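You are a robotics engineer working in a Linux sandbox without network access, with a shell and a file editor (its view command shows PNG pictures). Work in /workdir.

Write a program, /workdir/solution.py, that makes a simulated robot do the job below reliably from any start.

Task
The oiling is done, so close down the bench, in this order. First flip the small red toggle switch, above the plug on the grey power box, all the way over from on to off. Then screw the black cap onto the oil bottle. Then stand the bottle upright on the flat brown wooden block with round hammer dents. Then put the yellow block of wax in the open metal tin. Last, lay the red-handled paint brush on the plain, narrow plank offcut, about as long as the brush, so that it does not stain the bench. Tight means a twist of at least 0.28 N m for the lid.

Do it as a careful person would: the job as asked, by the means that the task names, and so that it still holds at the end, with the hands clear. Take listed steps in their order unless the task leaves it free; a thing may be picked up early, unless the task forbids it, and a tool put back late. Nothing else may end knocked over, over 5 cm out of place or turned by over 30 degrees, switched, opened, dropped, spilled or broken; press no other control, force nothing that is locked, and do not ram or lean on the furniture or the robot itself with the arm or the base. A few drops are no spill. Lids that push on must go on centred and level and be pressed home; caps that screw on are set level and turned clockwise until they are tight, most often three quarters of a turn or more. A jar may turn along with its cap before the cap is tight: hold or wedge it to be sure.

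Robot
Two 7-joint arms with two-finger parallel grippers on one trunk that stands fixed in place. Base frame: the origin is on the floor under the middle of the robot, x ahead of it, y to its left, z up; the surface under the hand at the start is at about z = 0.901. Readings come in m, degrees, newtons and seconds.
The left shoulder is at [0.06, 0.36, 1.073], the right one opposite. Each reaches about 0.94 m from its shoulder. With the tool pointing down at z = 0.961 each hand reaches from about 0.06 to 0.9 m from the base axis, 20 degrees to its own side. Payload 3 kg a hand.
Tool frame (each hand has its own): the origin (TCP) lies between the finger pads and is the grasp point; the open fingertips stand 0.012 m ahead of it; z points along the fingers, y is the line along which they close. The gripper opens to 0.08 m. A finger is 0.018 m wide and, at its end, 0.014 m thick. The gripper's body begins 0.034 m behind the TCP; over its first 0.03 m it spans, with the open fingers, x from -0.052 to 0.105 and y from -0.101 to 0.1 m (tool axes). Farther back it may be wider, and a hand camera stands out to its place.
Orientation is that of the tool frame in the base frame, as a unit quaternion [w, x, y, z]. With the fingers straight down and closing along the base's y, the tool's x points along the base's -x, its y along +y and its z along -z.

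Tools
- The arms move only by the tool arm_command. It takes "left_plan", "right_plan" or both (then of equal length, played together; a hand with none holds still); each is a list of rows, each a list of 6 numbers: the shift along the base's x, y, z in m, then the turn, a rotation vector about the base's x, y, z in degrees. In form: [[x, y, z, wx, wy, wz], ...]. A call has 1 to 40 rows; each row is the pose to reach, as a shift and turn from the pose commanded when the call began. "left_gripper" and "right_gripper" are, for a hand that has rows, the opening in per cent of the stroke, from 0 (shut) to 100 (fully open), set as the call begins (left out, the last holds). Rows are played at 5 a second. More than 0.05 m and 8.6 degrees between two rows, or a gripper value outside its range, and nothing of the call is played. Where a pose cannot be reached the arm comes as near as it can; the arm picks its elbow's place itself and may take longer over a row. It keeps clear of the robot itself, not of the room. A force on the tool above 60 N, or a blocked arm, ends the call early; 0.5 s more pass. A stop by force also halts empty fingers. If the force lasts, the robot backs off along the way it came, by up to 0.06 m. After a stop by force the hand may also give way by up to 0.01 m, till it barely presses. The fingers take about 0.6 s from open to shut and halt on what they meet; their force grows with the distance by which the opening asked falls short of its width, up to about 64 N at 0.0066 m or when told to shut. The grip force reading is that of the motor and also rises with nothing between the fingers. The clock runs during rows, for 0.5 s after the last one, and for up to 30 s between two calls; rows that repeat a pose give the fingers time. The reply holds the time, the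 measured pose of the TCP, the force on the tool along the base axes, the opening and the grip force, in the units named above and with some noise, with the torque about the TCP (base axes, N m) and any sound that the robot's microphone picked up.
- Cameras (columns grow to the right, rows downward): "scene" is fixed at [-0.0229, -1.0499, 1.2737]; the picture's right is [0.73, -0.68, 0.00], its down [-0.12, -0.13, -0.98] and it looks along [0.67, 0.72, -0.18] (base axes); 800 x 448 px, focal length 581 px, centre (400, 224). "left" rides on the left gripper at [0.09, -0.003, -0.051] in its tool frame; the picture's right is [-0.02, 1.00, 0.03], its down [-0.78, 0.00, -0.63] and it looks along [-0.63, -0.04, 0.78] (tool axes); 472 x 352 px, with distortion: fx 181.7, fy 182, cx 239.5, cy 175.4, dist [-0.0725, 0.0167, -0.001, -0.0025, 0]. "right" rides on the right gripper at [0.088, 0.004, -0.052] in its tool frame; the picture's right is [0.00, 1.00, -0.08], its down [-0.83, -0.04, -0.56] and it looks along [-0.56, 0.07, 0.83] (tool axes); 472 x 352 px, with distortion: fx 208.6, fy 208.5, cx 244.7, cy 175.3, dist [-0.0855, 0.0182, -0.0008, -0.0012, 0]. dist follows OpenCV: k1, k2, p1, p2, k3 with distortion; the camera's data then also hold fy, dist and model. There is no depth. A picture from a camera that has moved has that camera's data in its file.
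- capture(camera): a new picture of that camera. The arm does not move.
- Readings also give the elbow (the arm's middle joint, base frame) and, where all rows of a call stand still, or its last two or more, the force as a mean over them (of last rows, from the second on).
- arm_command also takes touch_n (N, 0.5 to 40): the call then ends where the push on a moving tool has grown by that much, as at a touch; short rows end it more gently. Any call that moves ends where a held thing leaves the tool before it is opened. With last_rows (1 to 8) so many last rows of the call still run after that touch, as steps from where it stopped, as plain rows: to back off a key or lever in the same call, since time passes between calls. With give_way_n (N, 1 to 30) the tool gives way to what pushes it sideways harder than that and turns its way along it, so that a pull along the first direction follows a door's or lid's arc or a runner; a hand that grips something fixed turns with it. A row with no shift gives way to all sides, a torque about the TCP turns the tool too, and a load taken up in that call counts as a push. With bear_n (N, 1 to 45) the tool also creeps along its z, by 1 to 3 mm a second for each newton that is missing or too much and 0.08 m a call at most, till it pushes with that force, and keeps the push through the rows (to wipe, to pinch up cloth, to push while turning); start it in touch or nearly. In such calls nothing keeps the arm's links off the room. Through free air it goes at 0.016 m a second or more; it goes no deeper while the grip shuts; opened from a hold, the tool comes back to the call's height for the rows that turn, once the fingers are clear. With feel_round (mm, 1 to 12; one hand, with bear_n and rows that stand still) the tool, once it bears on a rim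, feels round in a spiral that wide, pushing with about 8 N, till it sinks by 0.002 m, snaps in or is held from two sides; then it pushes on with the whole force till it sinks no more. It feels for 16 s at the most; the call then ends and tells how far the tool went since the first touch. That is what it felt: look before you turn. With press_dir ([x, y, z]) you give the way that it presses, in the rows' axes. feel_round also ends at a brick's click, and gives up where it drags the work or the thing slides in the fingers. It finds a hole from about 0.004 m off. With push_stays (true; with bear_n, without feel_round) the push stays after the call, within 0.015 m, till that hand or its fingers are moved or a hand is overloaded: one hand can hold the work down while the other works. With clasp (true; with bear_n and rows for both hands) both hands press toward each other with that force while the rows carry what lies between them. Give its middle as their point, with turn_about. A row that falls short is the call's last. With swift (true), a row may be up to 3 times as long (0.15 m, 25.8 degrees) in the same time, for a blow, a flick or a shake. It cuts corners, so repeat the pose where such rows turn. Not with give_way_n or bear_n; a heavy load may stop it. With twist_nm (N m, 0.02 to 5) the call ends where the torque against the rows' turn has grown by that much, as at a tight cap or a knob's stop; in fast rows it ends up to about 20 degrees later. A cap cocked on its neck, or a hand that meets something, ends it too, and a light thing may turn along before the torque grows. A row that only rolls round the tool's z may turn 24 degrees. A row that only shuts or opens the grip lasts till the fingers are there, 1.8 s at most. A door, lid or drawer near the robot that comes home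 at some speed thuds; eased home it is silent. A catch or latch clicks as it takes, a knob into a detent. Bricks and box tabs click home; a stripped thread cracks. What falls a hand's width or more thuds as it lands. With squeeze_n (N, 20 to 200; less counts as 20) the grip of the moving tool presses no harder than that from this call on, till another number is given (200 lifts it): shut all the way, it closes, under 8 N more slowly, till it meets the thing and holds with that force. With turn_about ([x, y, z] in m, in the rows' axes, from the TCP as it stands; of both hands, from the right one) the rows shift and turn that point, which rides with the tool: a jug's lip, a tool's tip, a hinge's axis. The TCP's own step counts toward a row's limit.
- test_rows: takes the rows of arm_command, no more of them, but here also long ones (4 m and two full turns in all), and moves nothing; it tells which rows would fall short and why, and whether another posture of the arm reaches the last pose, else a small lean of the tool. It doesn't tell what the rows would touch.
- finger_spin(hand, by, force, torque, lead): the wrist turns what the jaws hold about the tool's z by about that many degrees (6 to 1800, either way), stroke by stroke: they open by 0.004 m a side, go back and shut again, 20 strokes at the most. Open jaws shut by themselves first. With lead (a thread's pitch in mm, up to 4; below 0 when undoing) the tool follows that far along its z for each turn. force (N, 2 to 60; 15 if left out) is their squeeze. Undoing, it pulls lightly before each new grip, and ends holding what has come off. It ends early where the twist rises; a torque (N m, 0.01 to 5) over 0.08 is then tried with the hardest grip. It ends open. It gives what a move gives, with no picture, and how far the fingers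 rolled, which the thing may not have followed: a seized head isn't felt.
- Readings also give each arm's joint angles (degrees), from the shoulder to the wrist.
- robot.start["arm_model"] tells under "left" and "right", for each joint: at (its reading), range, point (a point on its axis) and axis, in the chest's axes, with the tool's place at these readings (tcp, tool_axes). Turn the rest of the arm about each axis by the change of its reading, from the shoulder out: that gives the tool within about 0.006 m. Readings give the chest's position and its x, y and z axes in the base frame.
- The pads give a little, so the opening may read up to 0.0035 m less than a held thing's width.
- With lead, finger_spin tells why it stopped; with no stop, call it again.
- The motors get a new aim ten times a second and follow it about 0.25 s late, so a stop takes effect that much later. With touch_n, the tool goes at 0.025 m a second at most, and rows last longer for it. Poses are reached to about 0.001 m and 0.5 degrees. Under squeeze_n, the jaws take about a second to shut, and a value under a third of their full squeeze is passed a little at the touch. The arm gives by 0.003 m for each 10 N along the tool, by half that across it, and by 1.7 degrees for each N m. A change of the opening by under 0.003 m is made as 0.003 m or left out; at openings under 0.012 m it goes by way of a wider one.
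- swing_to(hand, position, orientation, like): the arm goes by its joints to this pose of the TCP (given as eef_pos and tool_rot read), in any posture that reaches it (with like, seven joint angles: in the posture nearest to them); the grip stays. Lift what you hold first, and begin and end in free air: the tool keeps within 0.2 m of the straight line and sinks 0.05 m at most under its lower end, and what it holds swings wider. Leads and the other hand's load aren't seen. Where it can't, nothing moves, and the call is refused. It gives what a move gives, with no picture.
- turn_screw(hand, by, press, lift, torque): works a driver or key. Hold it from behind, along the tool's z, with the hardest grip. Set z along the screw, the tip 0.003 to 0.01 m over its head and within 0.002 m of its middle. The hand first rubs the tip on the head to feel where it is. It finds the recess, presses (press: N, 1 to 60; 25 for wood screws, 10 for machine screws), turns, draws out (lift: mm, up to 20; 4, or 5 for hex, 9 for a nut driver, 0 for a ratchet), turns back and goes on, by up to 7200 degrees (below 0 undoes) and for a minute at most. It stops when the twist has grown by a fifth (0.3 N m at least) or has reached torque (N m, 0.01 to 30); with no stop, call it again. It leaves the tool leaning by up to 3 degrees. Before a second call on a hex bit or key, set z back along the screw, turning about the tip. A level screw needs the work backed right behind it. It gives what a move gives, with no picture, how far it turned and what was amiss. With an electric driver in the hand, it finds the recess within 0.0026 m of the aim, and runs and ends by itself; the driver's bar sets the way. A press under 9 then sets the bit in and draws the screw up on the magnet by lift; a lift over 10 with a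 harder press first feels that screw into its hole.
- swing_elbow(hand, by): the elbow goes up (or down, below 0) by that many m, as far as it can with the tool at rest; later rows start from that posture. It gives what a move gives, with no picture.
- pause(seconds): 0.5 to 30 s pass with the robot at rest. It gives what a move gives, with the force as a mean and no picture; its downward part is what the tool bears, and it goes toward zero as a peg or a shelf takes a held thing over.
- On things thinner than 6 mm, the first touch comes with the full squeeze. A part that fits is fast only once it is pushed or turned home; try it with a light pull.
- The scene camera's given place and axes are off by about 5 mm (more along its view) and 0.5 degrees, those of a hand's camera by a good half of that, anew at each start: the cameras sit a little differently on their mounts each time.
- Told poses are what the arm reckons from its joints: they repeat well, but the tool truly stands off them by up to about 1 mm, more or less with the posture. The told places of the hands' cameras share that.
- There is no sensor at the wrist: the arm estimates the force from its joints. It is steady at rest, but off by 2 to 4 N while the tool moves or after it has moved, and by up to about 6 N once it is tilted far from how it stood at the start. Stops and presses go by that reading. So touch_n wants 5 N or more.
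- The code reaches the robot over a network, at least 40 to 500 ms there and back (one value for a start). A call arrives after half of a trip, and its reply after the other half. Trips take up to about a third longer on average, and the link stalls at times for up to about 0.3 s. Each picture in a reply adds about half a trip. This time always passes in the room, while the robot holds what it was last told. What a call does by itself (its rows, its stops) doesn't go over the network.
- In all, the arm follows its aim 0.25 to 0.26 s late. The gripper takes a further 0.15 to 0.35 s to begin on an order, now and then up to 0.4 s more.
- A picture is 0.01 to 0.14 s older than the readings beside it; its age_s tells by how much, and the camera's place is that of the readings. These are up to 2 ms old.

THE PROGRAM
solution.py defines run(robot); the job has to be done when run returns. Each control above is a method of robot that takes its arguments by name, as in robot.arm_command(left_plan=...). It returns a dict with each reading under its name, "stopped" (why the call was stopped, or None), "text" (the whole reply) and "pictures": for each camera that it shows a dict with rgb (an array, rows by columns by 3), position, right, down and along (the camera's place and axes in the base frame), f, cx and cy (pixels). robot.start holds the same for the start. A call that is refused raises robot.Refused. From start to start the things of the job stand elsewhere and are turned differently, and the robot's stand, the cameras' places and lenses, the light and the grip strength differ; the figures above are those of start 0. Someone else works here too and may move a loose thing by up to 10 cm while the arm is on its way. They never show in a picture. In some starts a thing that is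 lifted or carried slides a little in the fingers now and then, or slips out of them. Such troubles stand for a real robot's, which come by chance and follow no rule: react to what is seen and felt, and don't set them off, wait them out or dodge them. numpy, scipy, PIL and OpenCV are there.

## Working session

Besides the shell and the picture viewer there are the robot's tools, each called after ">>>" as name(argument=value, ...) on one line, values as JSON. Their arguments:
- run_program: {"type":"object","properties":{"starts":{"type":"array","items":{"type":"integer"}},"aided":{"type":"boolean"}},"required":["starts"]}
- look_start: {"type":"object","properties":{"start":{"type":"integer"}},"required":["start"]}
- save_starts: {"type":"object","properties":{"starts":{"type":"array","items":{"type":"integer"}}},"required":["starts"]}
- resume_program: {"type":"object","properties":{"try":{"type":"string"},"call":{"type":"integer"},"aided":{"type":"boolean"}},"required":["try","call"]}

Start 0 reads:
t: 0.0
left_eef_pos: [0.4088, -0.0351, 1.3127]
left_tool_rot: [-0.001, -0.001, 1.0, 0.001]
left_ft_force: [0.0, 0.0, 0.0]
left_moment: [0.0, 0.0, 0.0]
left_opening: 0.0801
left_gripper_force: 0.0
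left_joint angles: [40.9, -2.7, 7.4, 85.8, 0.3, 96.9, 48.4]
left_elbow: [0.1039, 0.308, 1.3921]
right_eef_pos: [0.2992, -0.4386, 1.3236]
right_tool_rot: [0.0, 0.001, 1.0, 0.0]
right_ft_force: [0.0, 0.0, 0.0]
right_moment: [0.0, 0.0, 0.0]
right_opening: 0.0801
right_gripper_force: 0.1
right_joint angles: [-3.9, -49.1, -6.7, 122.2, -5.3, 106.6, -9.8]
right_elbow: [-0.1249, -0.357, 1.342]
chest position: [-0.0001, 0.0001, 1.0729]
chest axes: [[1.0, -0.0003, 0.0], [0.0003, 1.0, 0.0], [0.0, 0.0, 1.0]]
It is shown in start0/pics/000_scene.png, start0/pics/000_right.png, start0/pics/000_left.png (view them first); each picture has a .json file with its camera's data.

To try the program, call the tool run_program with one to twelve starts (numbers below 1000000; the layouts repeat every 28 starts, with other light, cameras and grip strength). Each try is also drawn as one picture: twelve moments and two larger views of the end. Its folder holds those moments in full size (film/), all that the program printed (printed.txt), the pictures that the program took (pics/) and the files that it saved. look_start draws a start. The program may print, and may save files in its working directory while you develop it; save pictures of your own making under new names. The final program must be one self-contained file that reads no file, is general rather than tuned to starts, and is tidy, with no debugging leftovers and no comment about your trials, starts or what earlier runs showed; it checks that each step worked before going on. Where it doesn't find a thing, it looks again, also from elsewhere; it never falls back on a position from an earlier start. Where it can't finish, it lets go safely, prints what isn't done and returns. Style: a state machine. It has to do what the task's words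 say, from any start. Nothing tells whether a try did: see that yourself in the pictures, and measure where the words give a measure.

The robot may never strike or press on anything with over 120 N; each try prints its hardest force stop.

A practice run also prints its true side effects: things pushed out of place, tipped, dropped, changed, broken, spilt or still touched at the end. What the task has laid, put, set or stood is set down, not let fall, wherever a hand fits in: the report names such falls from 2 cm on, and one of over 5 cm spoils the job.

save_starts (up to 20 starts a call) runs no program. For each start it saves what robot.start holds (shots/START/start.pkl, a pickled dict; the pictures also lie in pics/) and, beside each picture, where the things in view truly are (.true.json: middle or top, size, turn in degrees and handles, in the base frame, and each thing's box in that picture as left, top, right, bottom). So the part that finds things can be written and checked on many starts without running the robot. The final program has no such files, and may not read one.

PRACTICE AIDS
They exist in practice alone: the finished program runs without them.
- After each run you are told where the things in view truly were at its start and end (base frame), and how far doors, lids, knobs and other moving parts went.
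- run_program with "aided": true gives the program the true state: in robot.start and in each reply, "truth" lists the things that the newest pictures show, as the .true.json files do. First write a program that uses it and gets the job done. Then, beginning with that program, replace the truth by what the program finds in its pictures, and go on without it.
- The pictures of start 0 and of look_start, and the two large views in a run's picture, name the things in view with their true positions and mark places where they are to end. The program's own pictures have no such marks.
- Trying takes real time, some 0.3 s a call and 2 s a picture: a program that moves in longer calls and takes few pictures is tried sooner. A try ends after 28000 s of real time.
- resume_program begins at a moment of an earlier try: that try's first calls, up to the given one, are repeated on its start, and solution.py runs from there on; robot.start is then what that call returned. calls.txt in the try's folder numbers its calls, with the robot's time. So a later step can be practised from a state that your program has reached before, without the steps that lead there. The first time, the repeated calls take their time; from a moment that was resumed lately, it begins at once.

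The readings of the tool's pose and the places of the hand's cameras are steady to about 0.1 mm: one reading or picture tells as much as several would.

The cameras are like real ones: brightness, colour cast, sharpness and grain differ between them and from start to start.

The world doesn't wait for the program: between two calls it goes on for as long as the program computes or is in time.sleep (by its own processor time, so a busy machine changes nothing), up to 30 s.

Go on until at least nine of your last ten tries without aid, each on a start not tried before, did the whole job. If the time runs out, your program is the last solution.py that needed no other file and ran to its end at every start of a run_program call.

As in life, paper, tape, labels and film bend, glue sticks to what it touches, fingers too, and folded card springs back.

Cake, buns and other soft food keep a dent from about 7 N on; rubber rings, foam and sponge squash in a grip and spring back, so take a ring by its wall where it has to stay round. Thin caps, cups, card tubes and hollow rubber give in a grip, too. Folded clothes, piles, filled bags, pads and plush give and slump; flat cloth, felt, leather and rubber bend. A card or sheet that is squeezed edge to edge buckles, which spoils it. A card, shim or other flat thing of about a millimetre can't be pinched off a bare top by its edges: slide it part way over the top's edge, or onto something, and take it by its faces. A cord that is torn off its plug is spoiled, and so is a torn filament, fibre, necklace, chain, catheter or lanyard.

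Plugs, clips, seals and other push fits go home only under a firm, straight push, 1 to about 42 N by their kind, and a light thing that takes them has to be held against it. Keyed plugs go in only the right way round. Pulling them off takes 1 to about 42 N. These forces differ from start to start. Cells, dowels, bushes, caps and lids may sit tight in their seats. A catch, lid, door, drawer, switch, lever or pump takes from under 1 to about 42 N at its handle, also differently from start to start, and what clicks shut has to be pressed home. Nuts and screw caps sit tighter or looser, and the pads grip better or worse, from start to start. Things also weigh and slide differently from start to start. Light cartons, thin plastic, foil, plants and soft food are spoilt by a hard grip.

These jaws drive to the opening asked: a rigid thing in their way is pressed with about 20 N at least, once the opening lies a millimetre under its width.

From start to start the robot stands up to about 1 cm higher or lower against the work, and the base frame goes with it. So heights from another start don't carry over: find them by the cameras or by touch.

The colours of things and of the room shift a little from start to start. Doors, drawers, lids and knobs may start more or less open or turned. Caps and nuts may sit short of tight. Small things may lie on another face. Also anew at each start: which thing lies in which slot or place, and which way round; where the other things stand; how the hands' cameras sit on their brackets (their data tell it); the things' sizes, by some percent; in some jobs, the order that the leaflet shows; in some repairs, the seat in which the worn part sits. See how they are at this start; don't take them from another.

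```bash
cd /workdir && ls -laR . | head -50 && cat start0/pics/*.json && nproc && free -g && python3 -c "import cv2, numpy, scipy; print(cv2.__version__, numpy.__version__, scipy.__version__)"; pip list 2>/dev/null
```

```text
.:
total 16
drwxr-xr-x  4 agent agent 4096 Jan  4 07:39 .
drwxr-xr-x 22 root  root  4096 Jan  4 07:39 ..
drwxr-xr-x  2 agent agent 4096 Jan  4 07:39 pics
drwxr-xr-x  3 agent agent 4096 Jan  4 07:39 start0

./pics:
total 8
drwxr-xr-x 2 agent agent 4096 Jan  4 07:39 .
drwxr-xr-x 4 agent agent 4096 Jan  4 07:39 ..

./start0:
total 12
drwxr-xr-x 3 agent agent 4096 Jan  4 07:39 .
drwxr-xr-x 4 agent agent 4096 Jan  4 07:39 ..
drwxr-xr-x 2 agent agent 4096 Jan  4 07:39 pics

./start0/pics:
total 1076
drwxr-xr-x 2 agent agent   4096 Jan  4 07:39 .
drwxr-xr-x 3 agent agent   4096 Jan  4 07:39 ..
-rw-r--r-- 1 agent agent    278 Jan  1  1970 000_left.json
-rw-r--r-- 1 agent agent 253328 Jan  1  1970 000_left.png
-rw-r--r-- 1 agent agent    280 Jan  1  1970 000_right.json
-rw-r--r-- 1 agent agent 268041 Jan  1  1970 000_right.png
-rw-r--r-- 1 agent agent    198 Jan  1  1970 000_scene.json
-rw-r--r-- 1 agent agent 553727 Jan  1  1970 000_scene.png
{"position": [0.3175, -0.0396, 1.3625], "right": [0.0196, 0.9994, -0.0276], "down": [0.7808, 0.002, 0.6249], "along": [0.6245, -0.0338, -0.7802], "f": 181.7, "cx": 239.5, "cy": 175.4, "fy": 182.0, "dist": [-0.0725, 0.0167, -0.001, -0.0025, 0], "model": "radial", "age_s": 0.026}{"position": [0.2129, -0.4351, 1.3751], "right": [-0.0043, 0.9967, 0.0809], "down": [0.8297, -0.0415, 0.5568], "along": [0.5583, 0.0695, -0.8268], "f": 208.6, "cx": 244.7, "cy": 175.3, "fy": 208.5, "dist": [-0.0855, 0.0182, -0.0008, -0.0012, 0], "model": "radial", "age_s": 0.033}{"position": [-0.0229, -1.0499, 1.2737], "right": [0.731, -0.6823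, 0.0], "down": [-0.1234, -0.1322, -0.9835], "along": [0.6711, 0.719, -0.1809], "f": 580.7, "cx": 400.0, "cy": 224.0, "age_s": 0.044}2
               total        used        free      shared  buff/cache   available
Mem:               3           0           3           0           0           3
Swap:              0           0           0
4.12.0 2.3.5 1.16.1
```

View /workdir/start0/pics/000_scene.png

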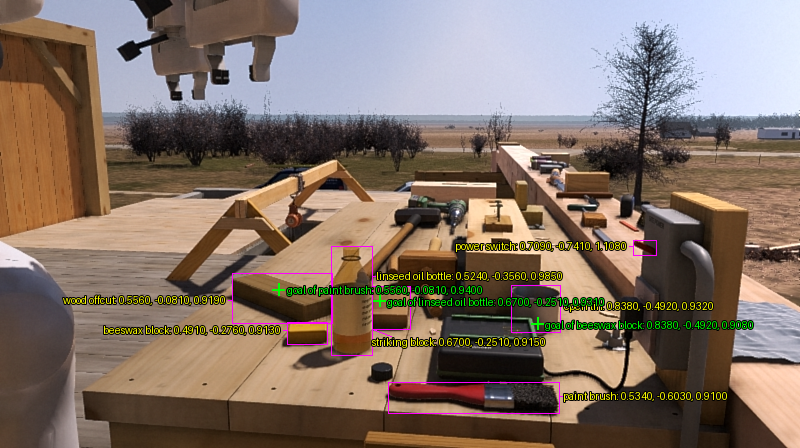

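View /workdir/start0/pics/000_right.png

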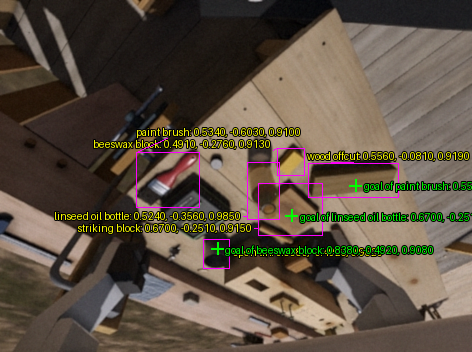

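View /workdir/start0/pics/000_left.png

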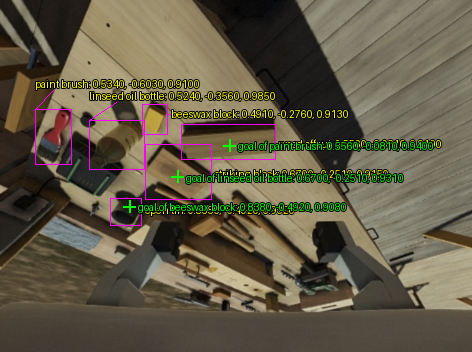

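>>> save_starts(starts=[0,1,2,3,4,5,6,7,8,9,10,11,12,13,14,15,16,17,18,19])

```text
shots/0: start.pkl, pics/000_scene.true.json, pics/000_right.true.json, pics/000_left.true.json
shots/1: start.pkl, pics/000_scene.true.json, pics/000_right.true.json, pics/000_left.true.json
shots/2: start.pkl, pics/000_scene.true.json, pics/000_right.true.json, pics/000_left.true.json
shots/3: start.pkl, pics/000_scene.true.json, pics/000_right.true.json, pics/000_left.true.json
shots/4: start.pkl, pics/000_scene.true.json, pics/000_right.true.json, pics/000_left.true.json
shots/5: start.pkl, pics/000_scene.true.json, pics/000_right.true.json, pics/000_left.true.json
shots/6: start.pkl, pics/000_scene.true.json, pics/000_right.true.json, pics/000_left.true.json
shots/7: start.pkl, pics/000_scene.true.json, pics/000_right.true.json, pics/000_left.true.json
shots/8: start.pkl, pics/000_scene.true.json, pics/000_right.true.json, pics/000_left.true.json
shots/9: start.pkl, pics/000_scene.true.json, pics/000_right.true.json, pics/000_left.true.json
shots/10: start.pkl, pics/000_scene.true.json, pics/000_right.true.json, pics/000_left.true.json
shots/11: start.pkl, pics/000_scene.true.json, pics/000_right.true.json, pics/000_left.true.json
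shots/12: start.pkl, pics/000_scene.true.json, pics/000_right.true.json, pics/000_left.true.json
shots/13: start.pkl, pics/000_scene.true.json, pics/000_right.true.json, pics/000_left.true.json
shots/14: start.pkl, pics/000_scene.true.json, pics/000_right.true.json, pics/000_left.true.json
shots/15: start.pkl, pics/000_scene.true.json, pics/000_right.true.json, pics/000_left.true.json
shots/16: start.pkl, pics/000_scene.true.json, pics/000_right.true.json, pics/000_left.true.json
shots/17: start.pkl, pics/000_scene.true.json, pics/000_right.true.json, pics/000_left.true.json
shots/18: start.pkl, pics/000_scene.true.json, pics/000_right.true.json, pics/000_left.true.json
shots/19: start.pkl, pics/000_scene.true.json, pics/000_right.true.json, pics/000_left.true.json
```

```bash
cd /workdir && ls -R shots/0; cat shots/0/pics/000_scene.true.json; echo; cat shots/0/pics/000_right.true.json; echo; python3 -c "
import pickle
s=pickle.load(open('shots/0/start.pkl','rb'))
for k,v in s.items():
    if k=='pictures':
        for c,p in v.items(): print(c,{a:(b if a!='rgb' else b.shape) for a,b in p.items()})
    else: print(k,repr(v))
"
```

```text
shots/0:
pics
start.pkl

shots/0/pics:
000_left.json
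000_left.png
000_left.true.json
000_right.json
000_right.png
000_right.true.json
000_scene.json
000_scene.png
000_scene.true.json
{"time_s": 0.0, "things": [{"name": "power switch", "centre": [0.709, -0.741, 1.108], "handles": [[0.703, -0.734, 1.112]], "moves": "turns", "axis": [0.77, 0.64, 0.0], "pivot": [0.718, -0.751, 1.101], "now": 24.9, "shut_open": [-25.0, 25.0], "box": [633, 240, 656, 255]}, {"name": "linseed oil bottle", "centre": [0.524, -0.356, 0.985], "size": [0.064, 0.064, 0.168], "yaw": 154.0, "tilt": 0, "foot_top_z": [0.901, 1.069], "box": [331, 246, 372, 355]}, {"name": "striking block", "centre": [0.67, -0.251, 0.915], "size": [0.119, 0.173, 0.027], "yaw": -46.0, "tilt": 0, "foot_top_z": [0.901, 0.928], "box": [372, 286, 410, 329]}, {"name": "beeswax block", "centre": [0.491, -0.276, 0.913], "size": [0.065, 0.04, 0.024], "yaw": -36.0, "tilt": 0, "foot_top_z": [0.901, 0.925], "box": [287, 322, 327, 344]}, {"name": "open tin", "centre": [0.838, -0.492, 0.932], "size": [0.087, 0.085, 0.062], "yaw": 87.0, "tilt": 0, "foot_top_z": [0.901, 0.963], "box": [511, 285, 560, 332]}, {"name": "paint brush", "centre": [0.534, -0.603, 0.91], "size": [0.22, 0.051, 0.017], "yaw": -50.0, "tilt": 0, "foot_top_z": [0.901, 0.918], "handles": [[0.492, -0.554, 0.909]], "box": [388, 382, 559, 413]}, {"name": "wood offcut", "centre": [0.556, -0.081, 0.919], "size": [0.248, 0.072, 0.036], "yaw": -86.0, "tilt": 0, "foot_top_z": [0.901, 0.937], "box": [232, 273, 332, 323]}]}
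{"time_s": 0.0, "things": [{"name": "power switch", "centre": [0.709, -0.741, 1.108], "handles": [[0.703, -0.734, 1.112]], "moves": "turns", "axis": [0.77, 0.64, 0.0], "pivot": [0.718, -0.751, 1.101], "now": 24.9, "shut_open": [-25.0, 25.0]}, {"name": "linseed oil bottle", "centre": [0.524, -0.356, 0.985], "size": [0.064, 0.064, 0.168], "yaw": 154.0, "tilt": 0, "foot_top_z": [0.901, 1.069], "box": [247, 162, 279, 219]}, {"name": "striking block", "centre": [0.67, -0.251, 0.915], "size": [0.119, 0.173, 0.027], "yaw": -46.0, "tilt": 0, "foot_top_z": [0.901, 0.928], "box": [258, 183, 322, 235]}, {"name": "beeswax block", "centre": [0.491, -0.276, 0.913], "size": [0.065, 0.04, 0.024], "yaw": -36.0, "tilt": 0, "foot_top_z": [0.901, 0.925], "box": [277, 148, 304, 175]}, {"name": "open tin", "centre": [0.838, -0.492, 0.932], "size": [0.087, 0.085, 0.062], "yaw": 87.0, "tilt": 0, "foot_top_z": [0.901, 0.963], "box": [203, 239, 229, 268]}, {"name": "paint brush", "centre": [0.534, -0.603, 0.91], "size": [0.22, 0.051, 0.017], "yaw": -50.0, "tilt": 0, "foot_top_z": [0.901, 0.918], "handles": [[0.492, -0.554, 0.909]], "box": [136, 152, 199, 207]}, {"name": "wood offcut", "centre": [0.556, -0.081, 0.919], "size": [0.248, 0.072, 0.036], "yaw": -86.0, "tilt": 0, "foot_top_z": [0.901, 0.937], "box": [308, 163, 398, 197]}]}
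stopped None
text 't: 0.0\nleft_eef_pos: [0.4088, -0.0351, 1.3127]\nleft_tool_rot: [-0.001, -0.001, 1.0, 0.001]\nleft_ft_force: [0.0, 0.0, 0.0]\nleft_moment: [0.0, 0.0, 0.0]\nleft_opening: 0.0801\nleft_gripper_force: 0.0\nleft_joint angles: [40.9, -2.7, 7.4, 85.8, 0.3, 96.9, 48.4]\nleft_elbow: [0.1039, 0.308, 1.3921]\nright_eef_pos: [0.2992, -0.4386, 1.3236]\nright_tool_rot: [0.0, 0.001, 1.0, 0.0]\nright_ft_force: [0.0, 0.0, 0.0]\nright_moment: [0.0, 0.0, 0.0]\nright_opening: 0.0801\nright_gripper_force: 0.1\nright_joint angles: [-3.9, -49.1, -6.7, 122.2, -5.3, 106.6, -9.8]\nright_elbow: [-0.1249, -0.357, 1.342]\nchest position: [-0.0001, 0.0001, 1.0729]\nchest axes: [[1.0, -0.0003, 0.0], [0.0003, 1.0, 0.0], [0.0, 0.0, 1.0]]'
t 0.0
left_eef_pos [0.4088, -0.0351, 1.3127]
left_tool_rot [-0.001, -0.001, 1.0, 0.001]
left_ft_force [0.0, 0.0, 0.0]
left_moment [0.0, 0.0, 0.0]
left_opening 0.0801
left_gripper_force 0.0
left_joint angles [40.9, -2.7, 7.4, 85.8, 0.3, 96.9, 48.4]
left_elbow [0.1039, 0.308, 1.3921]
right_eef_pos [0.2992, -0.4386, 1.3236]
right_tool_rot [0.0, 0.001, 1.0, 0.0]
right_ft_force [0.0, 0.0, 0.0]
right_moment [0.0, 0.0, 0.0]
right_opening 0.0801
right_gripper_force 0.1
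right_joint angles [-3.9, -49.1, -6.7, 122.2, -5.3, 106.6, -9.8]
right_elbow [-0.1249, -0.357, 1.342]
chest position [-0.0001, 0.0001, 1.0729]
chest axes [[1.0, -0.0003, 0.0], [0.0003, 1.0, 0.0], [0.0, 0.0, 1.0]]
scene {'position': array([-0.0229, -1.0499,  1.2737]), 'right': array([ 0.731 , -0.6823,  0.    ]), 'down': array([-0.1234, -0.1322, -0.9835]), 'along': array([ 0.6711,  0.719 , -0.1809]), 'f': 580.7, 'cx': 400.0, 'cy': 224.0, 'age_s': 0.044, 'rgb': (448, 800, 3)}
right {'position': array([ 0.2129, -0.4351,  1.3751]), 'right': array([-0.0043,  0.9967,  0.0809]), 'down': array([ 0.8297, -0.0415,  0.5568]), 'along': array([ 0.5583,  0.0695, -0.8268]), 'f': 208.6, 'cx': 244.7, 'cy': 175.3, 'fy': 208.5, 'dist': array([-0.0855,  0.0182, -0.0008, -0.0012,  0.    ]), 'model': 'radial', 'age_s': 0.033, 'rgb': (352, 472, 3)}
left {'position': array([ 0.3175, -0.0396,  1.3625]), 'right': array([ 0.0196,  0.9994, -0.0276]), 'down': array([0.7808, 0.002 , 0.6249]), 'along': array([ 0.6245, -0.0338, -0.7802]), 'f': 181.7, 'cx': 239.5, 'cy': 175.4, 'fy': 182.0, 'dist': array([-0.0725,  0.0167, -0.001 , -0.0025,  0.    ]), 'model': 'radial', 'age_s': 0.026, 'rgb': (352, 472, 3)}
arm_model {'left': {'at': [40.91, -2.66, 7.37, 85.84, 0.35, 96.89, 48.41], 'range': [[-164.0, 164.0], [-99.0, 99.0], [-164.0, 164.0], [6.0, 174.0], [-164.0, 164.0], [-33.0, 179.0], [-209.0, 119.0]], 'point': [[0.06, 0.36, 0.0], [0.06, 0.36, 0.0], [0.0489, 0.3696, 0.3157], [0.1038, 0.3081, 0.3195], [0.3505, 0.0303, 0.4468], [0.3505, 0.0303, 0.4468], [0.4089, -0.0353, 0.3397]], 'axis': [[0.0, 0.0, -1.0], [0.6549, 0.7557, 0.0], [0.035, -0.0303, -0.9989], [0.7464, 0.6655, 0.006], [-0.6603, 0.7416, -0.1184], [0.7468, 0.665, 0.0], [0.0011, -0.0012, 1.0]], 'slides': [False, False, False, False, False, False,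 False], 'tcp': [0.4088, -0.0352, 0.2397], 'tool_axes': [[-1.0, -0.0016, 0.0011], [-0.0016, 1.0, 0.0012], [-0.0011, 0.0012, -1.0]]}, 'right': {'at': [-3.94, -49.07, -6.71, 122.19, -5.27, 106.64, -9.82], 'range': [[-164.0, 164.0], [-99.0, 99.0], [-164.0, 164.0], [6.0, 174.0], [-164.0, 164.0], [-33.0, 179.0], [-209.0, 119.0]], 'point': [[0.06, -0.36, 0.0], [0.06, -0.36, 0.0], [-0.1782, -0.3436, 0.207], [-0.1253, -0.3569, 0.2689], [0.2128, -0.4234, 0.4575], [0.2128, -0.4234, 0.4575], [0.2994, -0.4384, 0.3505]], 'axis': [[0.0, 0.0, 1.0], [0.0688, 0.9976, 0.0], [-0.7537, 0.0519, 0.6551], [0.1447, 0.9855, 0.0883], [0.944, -0.1642, 0.286], [0.1713, 0.9852, 0.0003], [-0.0002, 0.0004, -1.0]], 'slides': [False, False, False, False, False, False, False], 'tcp': [0.2994, -0.4384, 0.2505], 'tool_axes': [[-1.0, 0.0007, 0.0002], [0.0007, 1.0, 0.0004], [-0.0002, 0.0004, -1.0]]}}
```

View /workdir/shots/0/pics/000_scene.png

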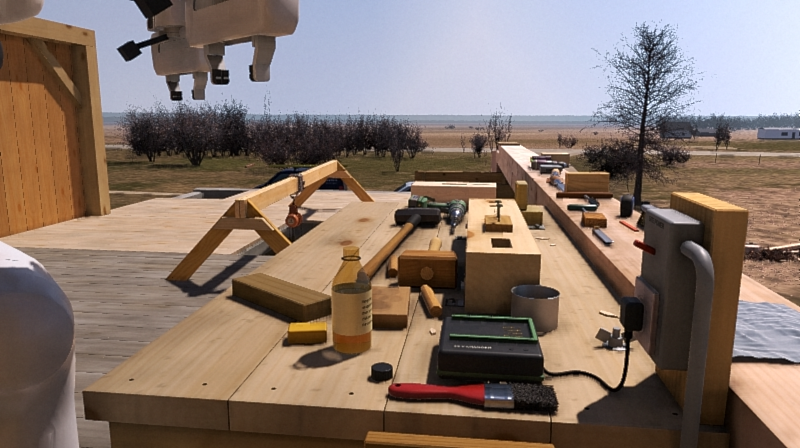

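>>> save_starts(starts=[20,21,22,23,24,25,26,27,28,29,30,31,32,33,34,35,36,37,38,39])

```text
shots/20: start.pkl, pics/000_scene.true.json, pics/000_right.true.json, pics/000_left.true.json
shots/21: start.pkl, pics/000_scene.true.json, pics/000_right.true.json, pics/000_left.true.json
shots/22: start.pkl, pics/000_scene.true.json, pics/000_right.true.json, pics/000_left.true.json
shots/23: start.pkl, pics/000_scene.true.json, pics/000_right.true.json, pics/000_left.true.json
shots/24: start.pkl, pics/000_scene.true.json, pics/000_right.true.json, pics/000_left.true.json
shots/25: start.pkl, pics/000_scene.true.json, pics/000_right.true.json, pics/000_left.true.json
shots/26: start.pkl, pics/000_scene.true.json, pics/000_right.true.json, pics/000_left.true.json
shots/27: start.pkl, pics/000_scene.true.json, pics/000_right.true.json, pics/000_left.true.json
shots/28: start.pkl, pics/000_scene.true.json, pics/000_right.true.json, pics/000_left.true.json
shots/29: start.pkl, pics/000_scene.true.json, pics/000_right.true.json, pics/000_left.true.json
shots/30: start.pkl, pics/000_scene.true.json, pics/000_right.true.json, pics/000_left.true.json
shots/31: start.pkl, pics/000_scene.true.json, pics/000_right.true.json, pics/000_left.true.json
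shots/32: start.pkl, pics/000_scene.true.json, pics/000_right.true.json, pics/000_left.true.json
shots/33: start.pkl, pics/000_scene.true.json, pics/000_right.true.json, pics/000_left.true.json
shots/34: start.pkl, pics/000_scene.true.json, pics/000_right.true.json, pics/000_left.true.json
shots/35: start.pkl, pics/000_scene.true.json, pics/000_right.true.json, pics/000_left.true.json
shots/36: start.pkl, pics/000_scene.true.json, pics/000_right.true.json, pics/000_left.true.json
shots/37: start.pkl, pics/000_scene.true.json, pics/000_right.true.json, pics/000_left.true.json
shots/38: start.pkl, pics/000_scene.true.json, pics/000_right.true.json, pics/000_left.true.json
shots/39: start.pkl, pics/000_scene.true.json, pics/000_right.true.json, pics/000_left.true.json
```

```bash
cd /workdir && mkdir -p tmp && cat > tmp/mont.py <<'E'
import cv2, numpy as np, sys
def mont(ims, cols, out, scale=1.0, labels=None):
    h=max(i.shape[0] for i in ims); w=max(i.shape[1] for i in ims)
    rows=(len(ims)+cols-1)//cols
    M=np.zeros((rows*h,cols*w,3),np.uint8)
    for k,i in enumerate(ims):
        if i.ndim==2: i=cv2.cvtColor(i,cv2.COLOR_GRAY2BGR)
        i=i.copy()
        if labels is not None: cv2.putText(i,str(labels[k]),(4,18),0,0.6,(0,255,255),2)
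        M[k//cols*h:k//cols*h+i.shape[0],k%cols*w:k%cols*w+i.shape[1]]=i
    if scale!=1: M=cv2.resize(M,None,fx=scale,fy=scale,interpolation=cv2.INTER_AREA if scale<1 else cv2.INTER_CUBIC)
    cv2.imwrite(out,M)
E
python3 -c "
import sys; sys.path.insert(0,'tmp')
from mont import *
for a in range(0,4):
    r=range(1+a*6,7+a*6)
    mont([cv2.imread(f'shots/{s}/pics/000_scene.png') for s in r],2,f'tmp/m{a}.png',labels=list(r))
"
python3 - <<'E'
import json,pickle
for s in range(0,40):
    d=pickle.load(open(f'shots/{s}/start.pkl','rb'))
    T={}
    for c in ['scene','left','right']:
        for t in json.load(open(f'shots/{s}/pics/000_{c}.true.json'))['things']: T[t['name']]=t
    o=f'{s:2d} '
    for n in ['power switch','linseed oil bottle','striking block','beeswax block','open tin','paint brush','wood offcut']:
        t=T.pop(n,None)
        if t is None: o+=' ---- |';continue
        o+='%.2f,%.2f'%tuple(t['centre'][:2])+(' %d'%t['yaw'] if 'yaw' in t and n not in('linseed oil bottle','open tin') else '')+(' %.3f %s %s'%(t['centre'][2],t['axis'][:2],t['now']) if 'axis' in t else '')+'|'
    print(o,list(T))
E
```

```text
 0 0.71,-0.74 1.108 [0.77, 0.64] 24.9|0.52,-0.36|0.67,-0.25 -46|0.49,-0.28 -36|0.84,-0.49|0.53,-0.60 -50|0.56,-0.08 -86| []
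 1 0.83,-0.73 1.108 [0.72, 0.7] 24.9|0.52,-0.28|0.69,-0.17 139|0.61,-0.38 161|0.88,-0.46|0.65,-0.62 -42|0.53,-0.12 52| []
 2 0.96,0.22 1.101 [-0.08, 1.0] 24.9|0.54,0.30|0.50,0.45 -164|0.56,0.13 -28|0.84,0.48|0.75,0.16 -3|0.36,0.34 -71| ['oak peg']
 3 0.76,-0.65 1.108 [0.77, 0.64] 24.9|0.64,-0.06|0.70,-0.15 -54|0.47,-0.38 -32|0.88,-0.44|0.57,-0.52 -48|0.45,-0.00 -147| []
 4 0.99,0.20 1.106 [-0.03, 1.0] 24.9|0.41,0.30|0.45,0.51 -152|0.65,0.21 110|0.83,0.45|0.78,0.15 1|0.34,0.16 -163| ['oak peg', 'lid']
 5 0.90,-0.51 1.106 [0.65, 0.76] 24.9|0.75,-0.07|0.67,0.09 33|0.69,-0.23 24|0.93,-0.20|0.73,-0.42 -37|0.51,-0.02 -64| ['lid']
 6 0.86,-0.58 1.104 [0.69, 0.73] 24.9|0.64,-0.16|0.64,0.05 50|0.49,-0.31 43|0.92,-0.28|0.67,-0.47 -43|0.44,-0.13 91| []
 7 0.82,-0.53 1.116 [0.72, 0.7] 24.9|0.60,-0.09|0.71,0.07 -54|0.61,-0.28 9|0.89,-0.27|0.65,-0.42 -43|0.40,-0.02 -31| []
 8 0.79,-0.66 1.109 [0.69, 0.72] 24.9|0.54,-0.27|0.58,-0.00 135|0.64,-0.36 -125|0.89,-0.43|0.56,-0.51 -41|0.43,-0.19 44| ['lid', 'vice jaw']
 9 0.82,-0.68 1.102 [0.72, 0.69] 24.9|0.64,-0.26|0.74,-0.15 -159|0.59,-0.45 38|0.85,-0.34|0.68,-0.62 -51|0.47,-0.18 -171| ['lid']
10 0.86,-0.61 1.107 [0.72, 0.69] 24.9|0.66,-0.21|0.78,-0.08 -32|0.73,-0.27 58|0.93,-0.30|0.67,-0.48 -44|0.54,-0.04 24| []
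11 0.81,-0.64 1.108 [0.62, 0.79] 24.9|0.62,-0.30|0.66,-0.14 -35|0.43,-0.30 76|0.80,-0.30|0.65,-0.57 140|0.52,-0.04 -129| ['lid']
12 0.84,-0.61 1.100 [0.62, 0.78] 24.9|0.64,-0.31|0.71,-0.08 102|0.58,-0.40 151|0.88,-0.36|0.61,-0.51 -41|0.49,-0.06 -132| ['lid']
13 0.71,-0.68 1.109 [0.78, 0.62] 24.9|0.56,-0.24|0.59,0.05 -144|0.54,-0.40 36|0.75,-0.14|0.54,-0.55 -53|0.36,-0.07 38| []
14 0.85,-0.52 1.109 [0.65, 0.76] 24.9|0.62,-0.16|0.67,0.06 -92|0.66,-0.27 -131|0.86,-0.24|0.65,-0.42 -45|0.45,-0.02 154| []
15 0.89,-0.39 1.109 [0.64, 0.77] 24.9|0.61,-0.02|0.76,0.09 -34|0.70,-0.08 53|0.91,-0.06|0.69,-0.28 -46|0.52,0.15 168| ['battery charger plug', 'lid']
16 0.83,-0.57 1.098 [0.76, 0.65] 24.9|0.61,-0.17|0.74,0.02 169|0.71,-0.26 106|0.92,-0.32|0.65,-0.44 -52|0.53,0.04 -128| []
17 0.79,-0.64 1.106 [0.71, 0.7] 24.9|0.62,-0.29|0.66,-0.09 47|0.53,-0.23 -131|0.82,-0.35|0.60,-0.51 -47|0.39,-0.12 97| []
18 0.77,-0.68 1.100 [0.66, 0.75] 24.9|0.55,-0.07|0.63,-0.16 -46|0.54,-0.43 -115|0.80,-0.38|0.58,-0.57 -45|0.38,-0.08 -128| ['lid']
19 0.74,-0.67 1.111 [0.73, 0.68] 24.9|0.55,-0.23|0.56,-0.02 158|0.60,-0.32 152|0.79,-0.38|0.56,-0.54 -47|0.30,-0.11 52| []
20 0.79,-0.60 1.114 [0.72, 0.69] 24.9|0.64,-0.24|0.66,0.03 -49|0.46,-0.24 -52|0.83,-0.32|0.65,-0.53 -43|0.38,-0.12 -160| ['lid', 'vice jaw']
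21 0.95,0.24 1.115 [-0.08, 1.0] 24.9|0.50,0.31|0.36,0.52 -175|0.60,0.25 82|0.77,0.49|0.75,0.17 8|0.33,0.23 36| ['lid']
22 0.81,-0.66 1.103 [0.64, 0.77] 24.9|0.56,-0.26|0.66,-0.13 -33|0.79,-0.34 44|0.91,-0.41|0.62,-0.56 -39|0.47,-0.04 83| ['lid']
23 0.80,-0.64 1.108 [0.76, 0.65] 24.9|0.68,-0.28|0.73,-0.12 62|0.61,-0.39 38|0.88,-0.40|0.62,-0.51 -51|0.53,-0.14 -50| []
24 0.83,-0.62 1.107 [0.65, 0.76] 24.9|0.58,-0.07|0.71,-0.12 -44|0.60,-0.32 168|0.84,-0.34|0.63,-0.51 -45|0.45,-0.17 149| ['lid']
25 0.99,-0.17 1.116 [0.01, 1.0] 24.9|0.56,-0.07|0.49,0.17 -9|0.57,0.02 12|0.65,-0.07|0.78,-0.21 -4|0.37,-0.07 -128| ['oak peg', 'wooden mallet', 'wood chip']
26 0.81,-0.64 1.106 [0.75, 0.66] 24.9|0.68,-0.32|0.74,-0.07 81|0.52,-0.25 62|0.85,-0.30|0.62,-0.51 -40|0.50,-0.12 61| ['lid', 'vice jaw']
27 0.79,-0.59 1.113 [0.71, 0.7] 24.9|0.60,-0.19|0.65,0.04 147|0.49,-0.14 121|0.83,-0.25|0.60,-0.46 -49|0.37,-0.04 41| ['lid', 'battery charger plug', 'battery charger', 'vice jaw']
28 0.71,-0.74 1.108 [0.77, 0.64] 24.9|0.52,-0.36|0.67,-0.25 -46|0.49,-0.28 -36|0.84,-0.49|0.53,-0.60 -50|0.56,-0.08 -86| ['lid']
29 0.83,-0.73 1.108 [0.72, 0.7] 24.9|0.52,-0.28|0.69,-0.17 139|0.61,-0.38 161|0.88,-0.46|0.65,-0.62 -42|0.53,-0.12 52| []
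30 0.96,0.22 1.101 [-0.08, 1.0] 24.9|0.54,0.30|0.50,0.45 -164|0.56,0.13 -28|0.84,0.48|0.75,0.16 -3|0.36,0.34 -71| ['oak peg', 'wood chip', 'lid', 'battery charger']
31 0.76,-0.65 1.108 [0.77, 0.64] 24.9|0.64,-0.06|0.70,-0.15 -54|0.47,-0.38 -32|0.88,-0.44|0.57,-0.52 -48|0.45,-0.00 -147| []
32 0.99,0.20 1.106 [-0.03, 1.0] 24.9|0.41,0.30|0.45,0.51 -152|0.65,0.21 110|0.83,0.45|0.78,0.15 1|0.34,0.16 -163| ['oak peg']
33 0.90,-0.51 1.106 [0.65, 0.76] 24.9|0.75,-0.07|0.67,0.09 33|0.69,-0.23 24|0.93,-0.20|0.73,-0.42 -37|0.51,-0.02 -64| []
34 0.86,-0.58 1.104 [0.69, 0.73] 24.9|0.64,-0.16|0.64,0.05 50|0.49,-0.31 43|0.92,-0.28|0.67,-0.47 -43|0.44,-0.13 91| ['lid']
35 0.82,-0.53 1.116 [0.72, 0.7] 24.9|0.60,-0.09|0.71,0.07 -54|0.61,-0.28 9|0.89,-0.27|0.65,-0.42 -43|0.40,-0.02 -31| ['battery charger plug', 'lid', 'battery charger']
36 0.79,-0.66 1.109 [0.69, 0.72] 24.9|0.54,-0.27|0.58,-0.00 135|0.64,-0.36 -125|0.89,-0.43|0.56,-0.51 -41|0.43,-0.19 44| ['lid']
37 0.82,-0.68 1.102 [0.72, 0.69] 24.9|0.64,-0.26|0.74,-0.15 -159|0.59,-0.45 38|0.85,-0.34|0.68,-0.62 -51|0.47,-0.18 -171| []
38 0.86,-0.61 1.107 [0.72, 0.69] 24.9|0.66,-0.21|0.78,-0.08 -32|0.73,-0.27 58|0.93,-0.30|0.67,-0.48 -44|0.54,-0.04 24| ['lid']
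39 0.81,-0.64 1.108 [0.62, 0.79] 24.9|0.62,-0.30|0.66,-0.14 -35|0.43,-0.30 76|0.80,-0.30|0.65,-0.57 140|0.52,-0.04 -129| []
```

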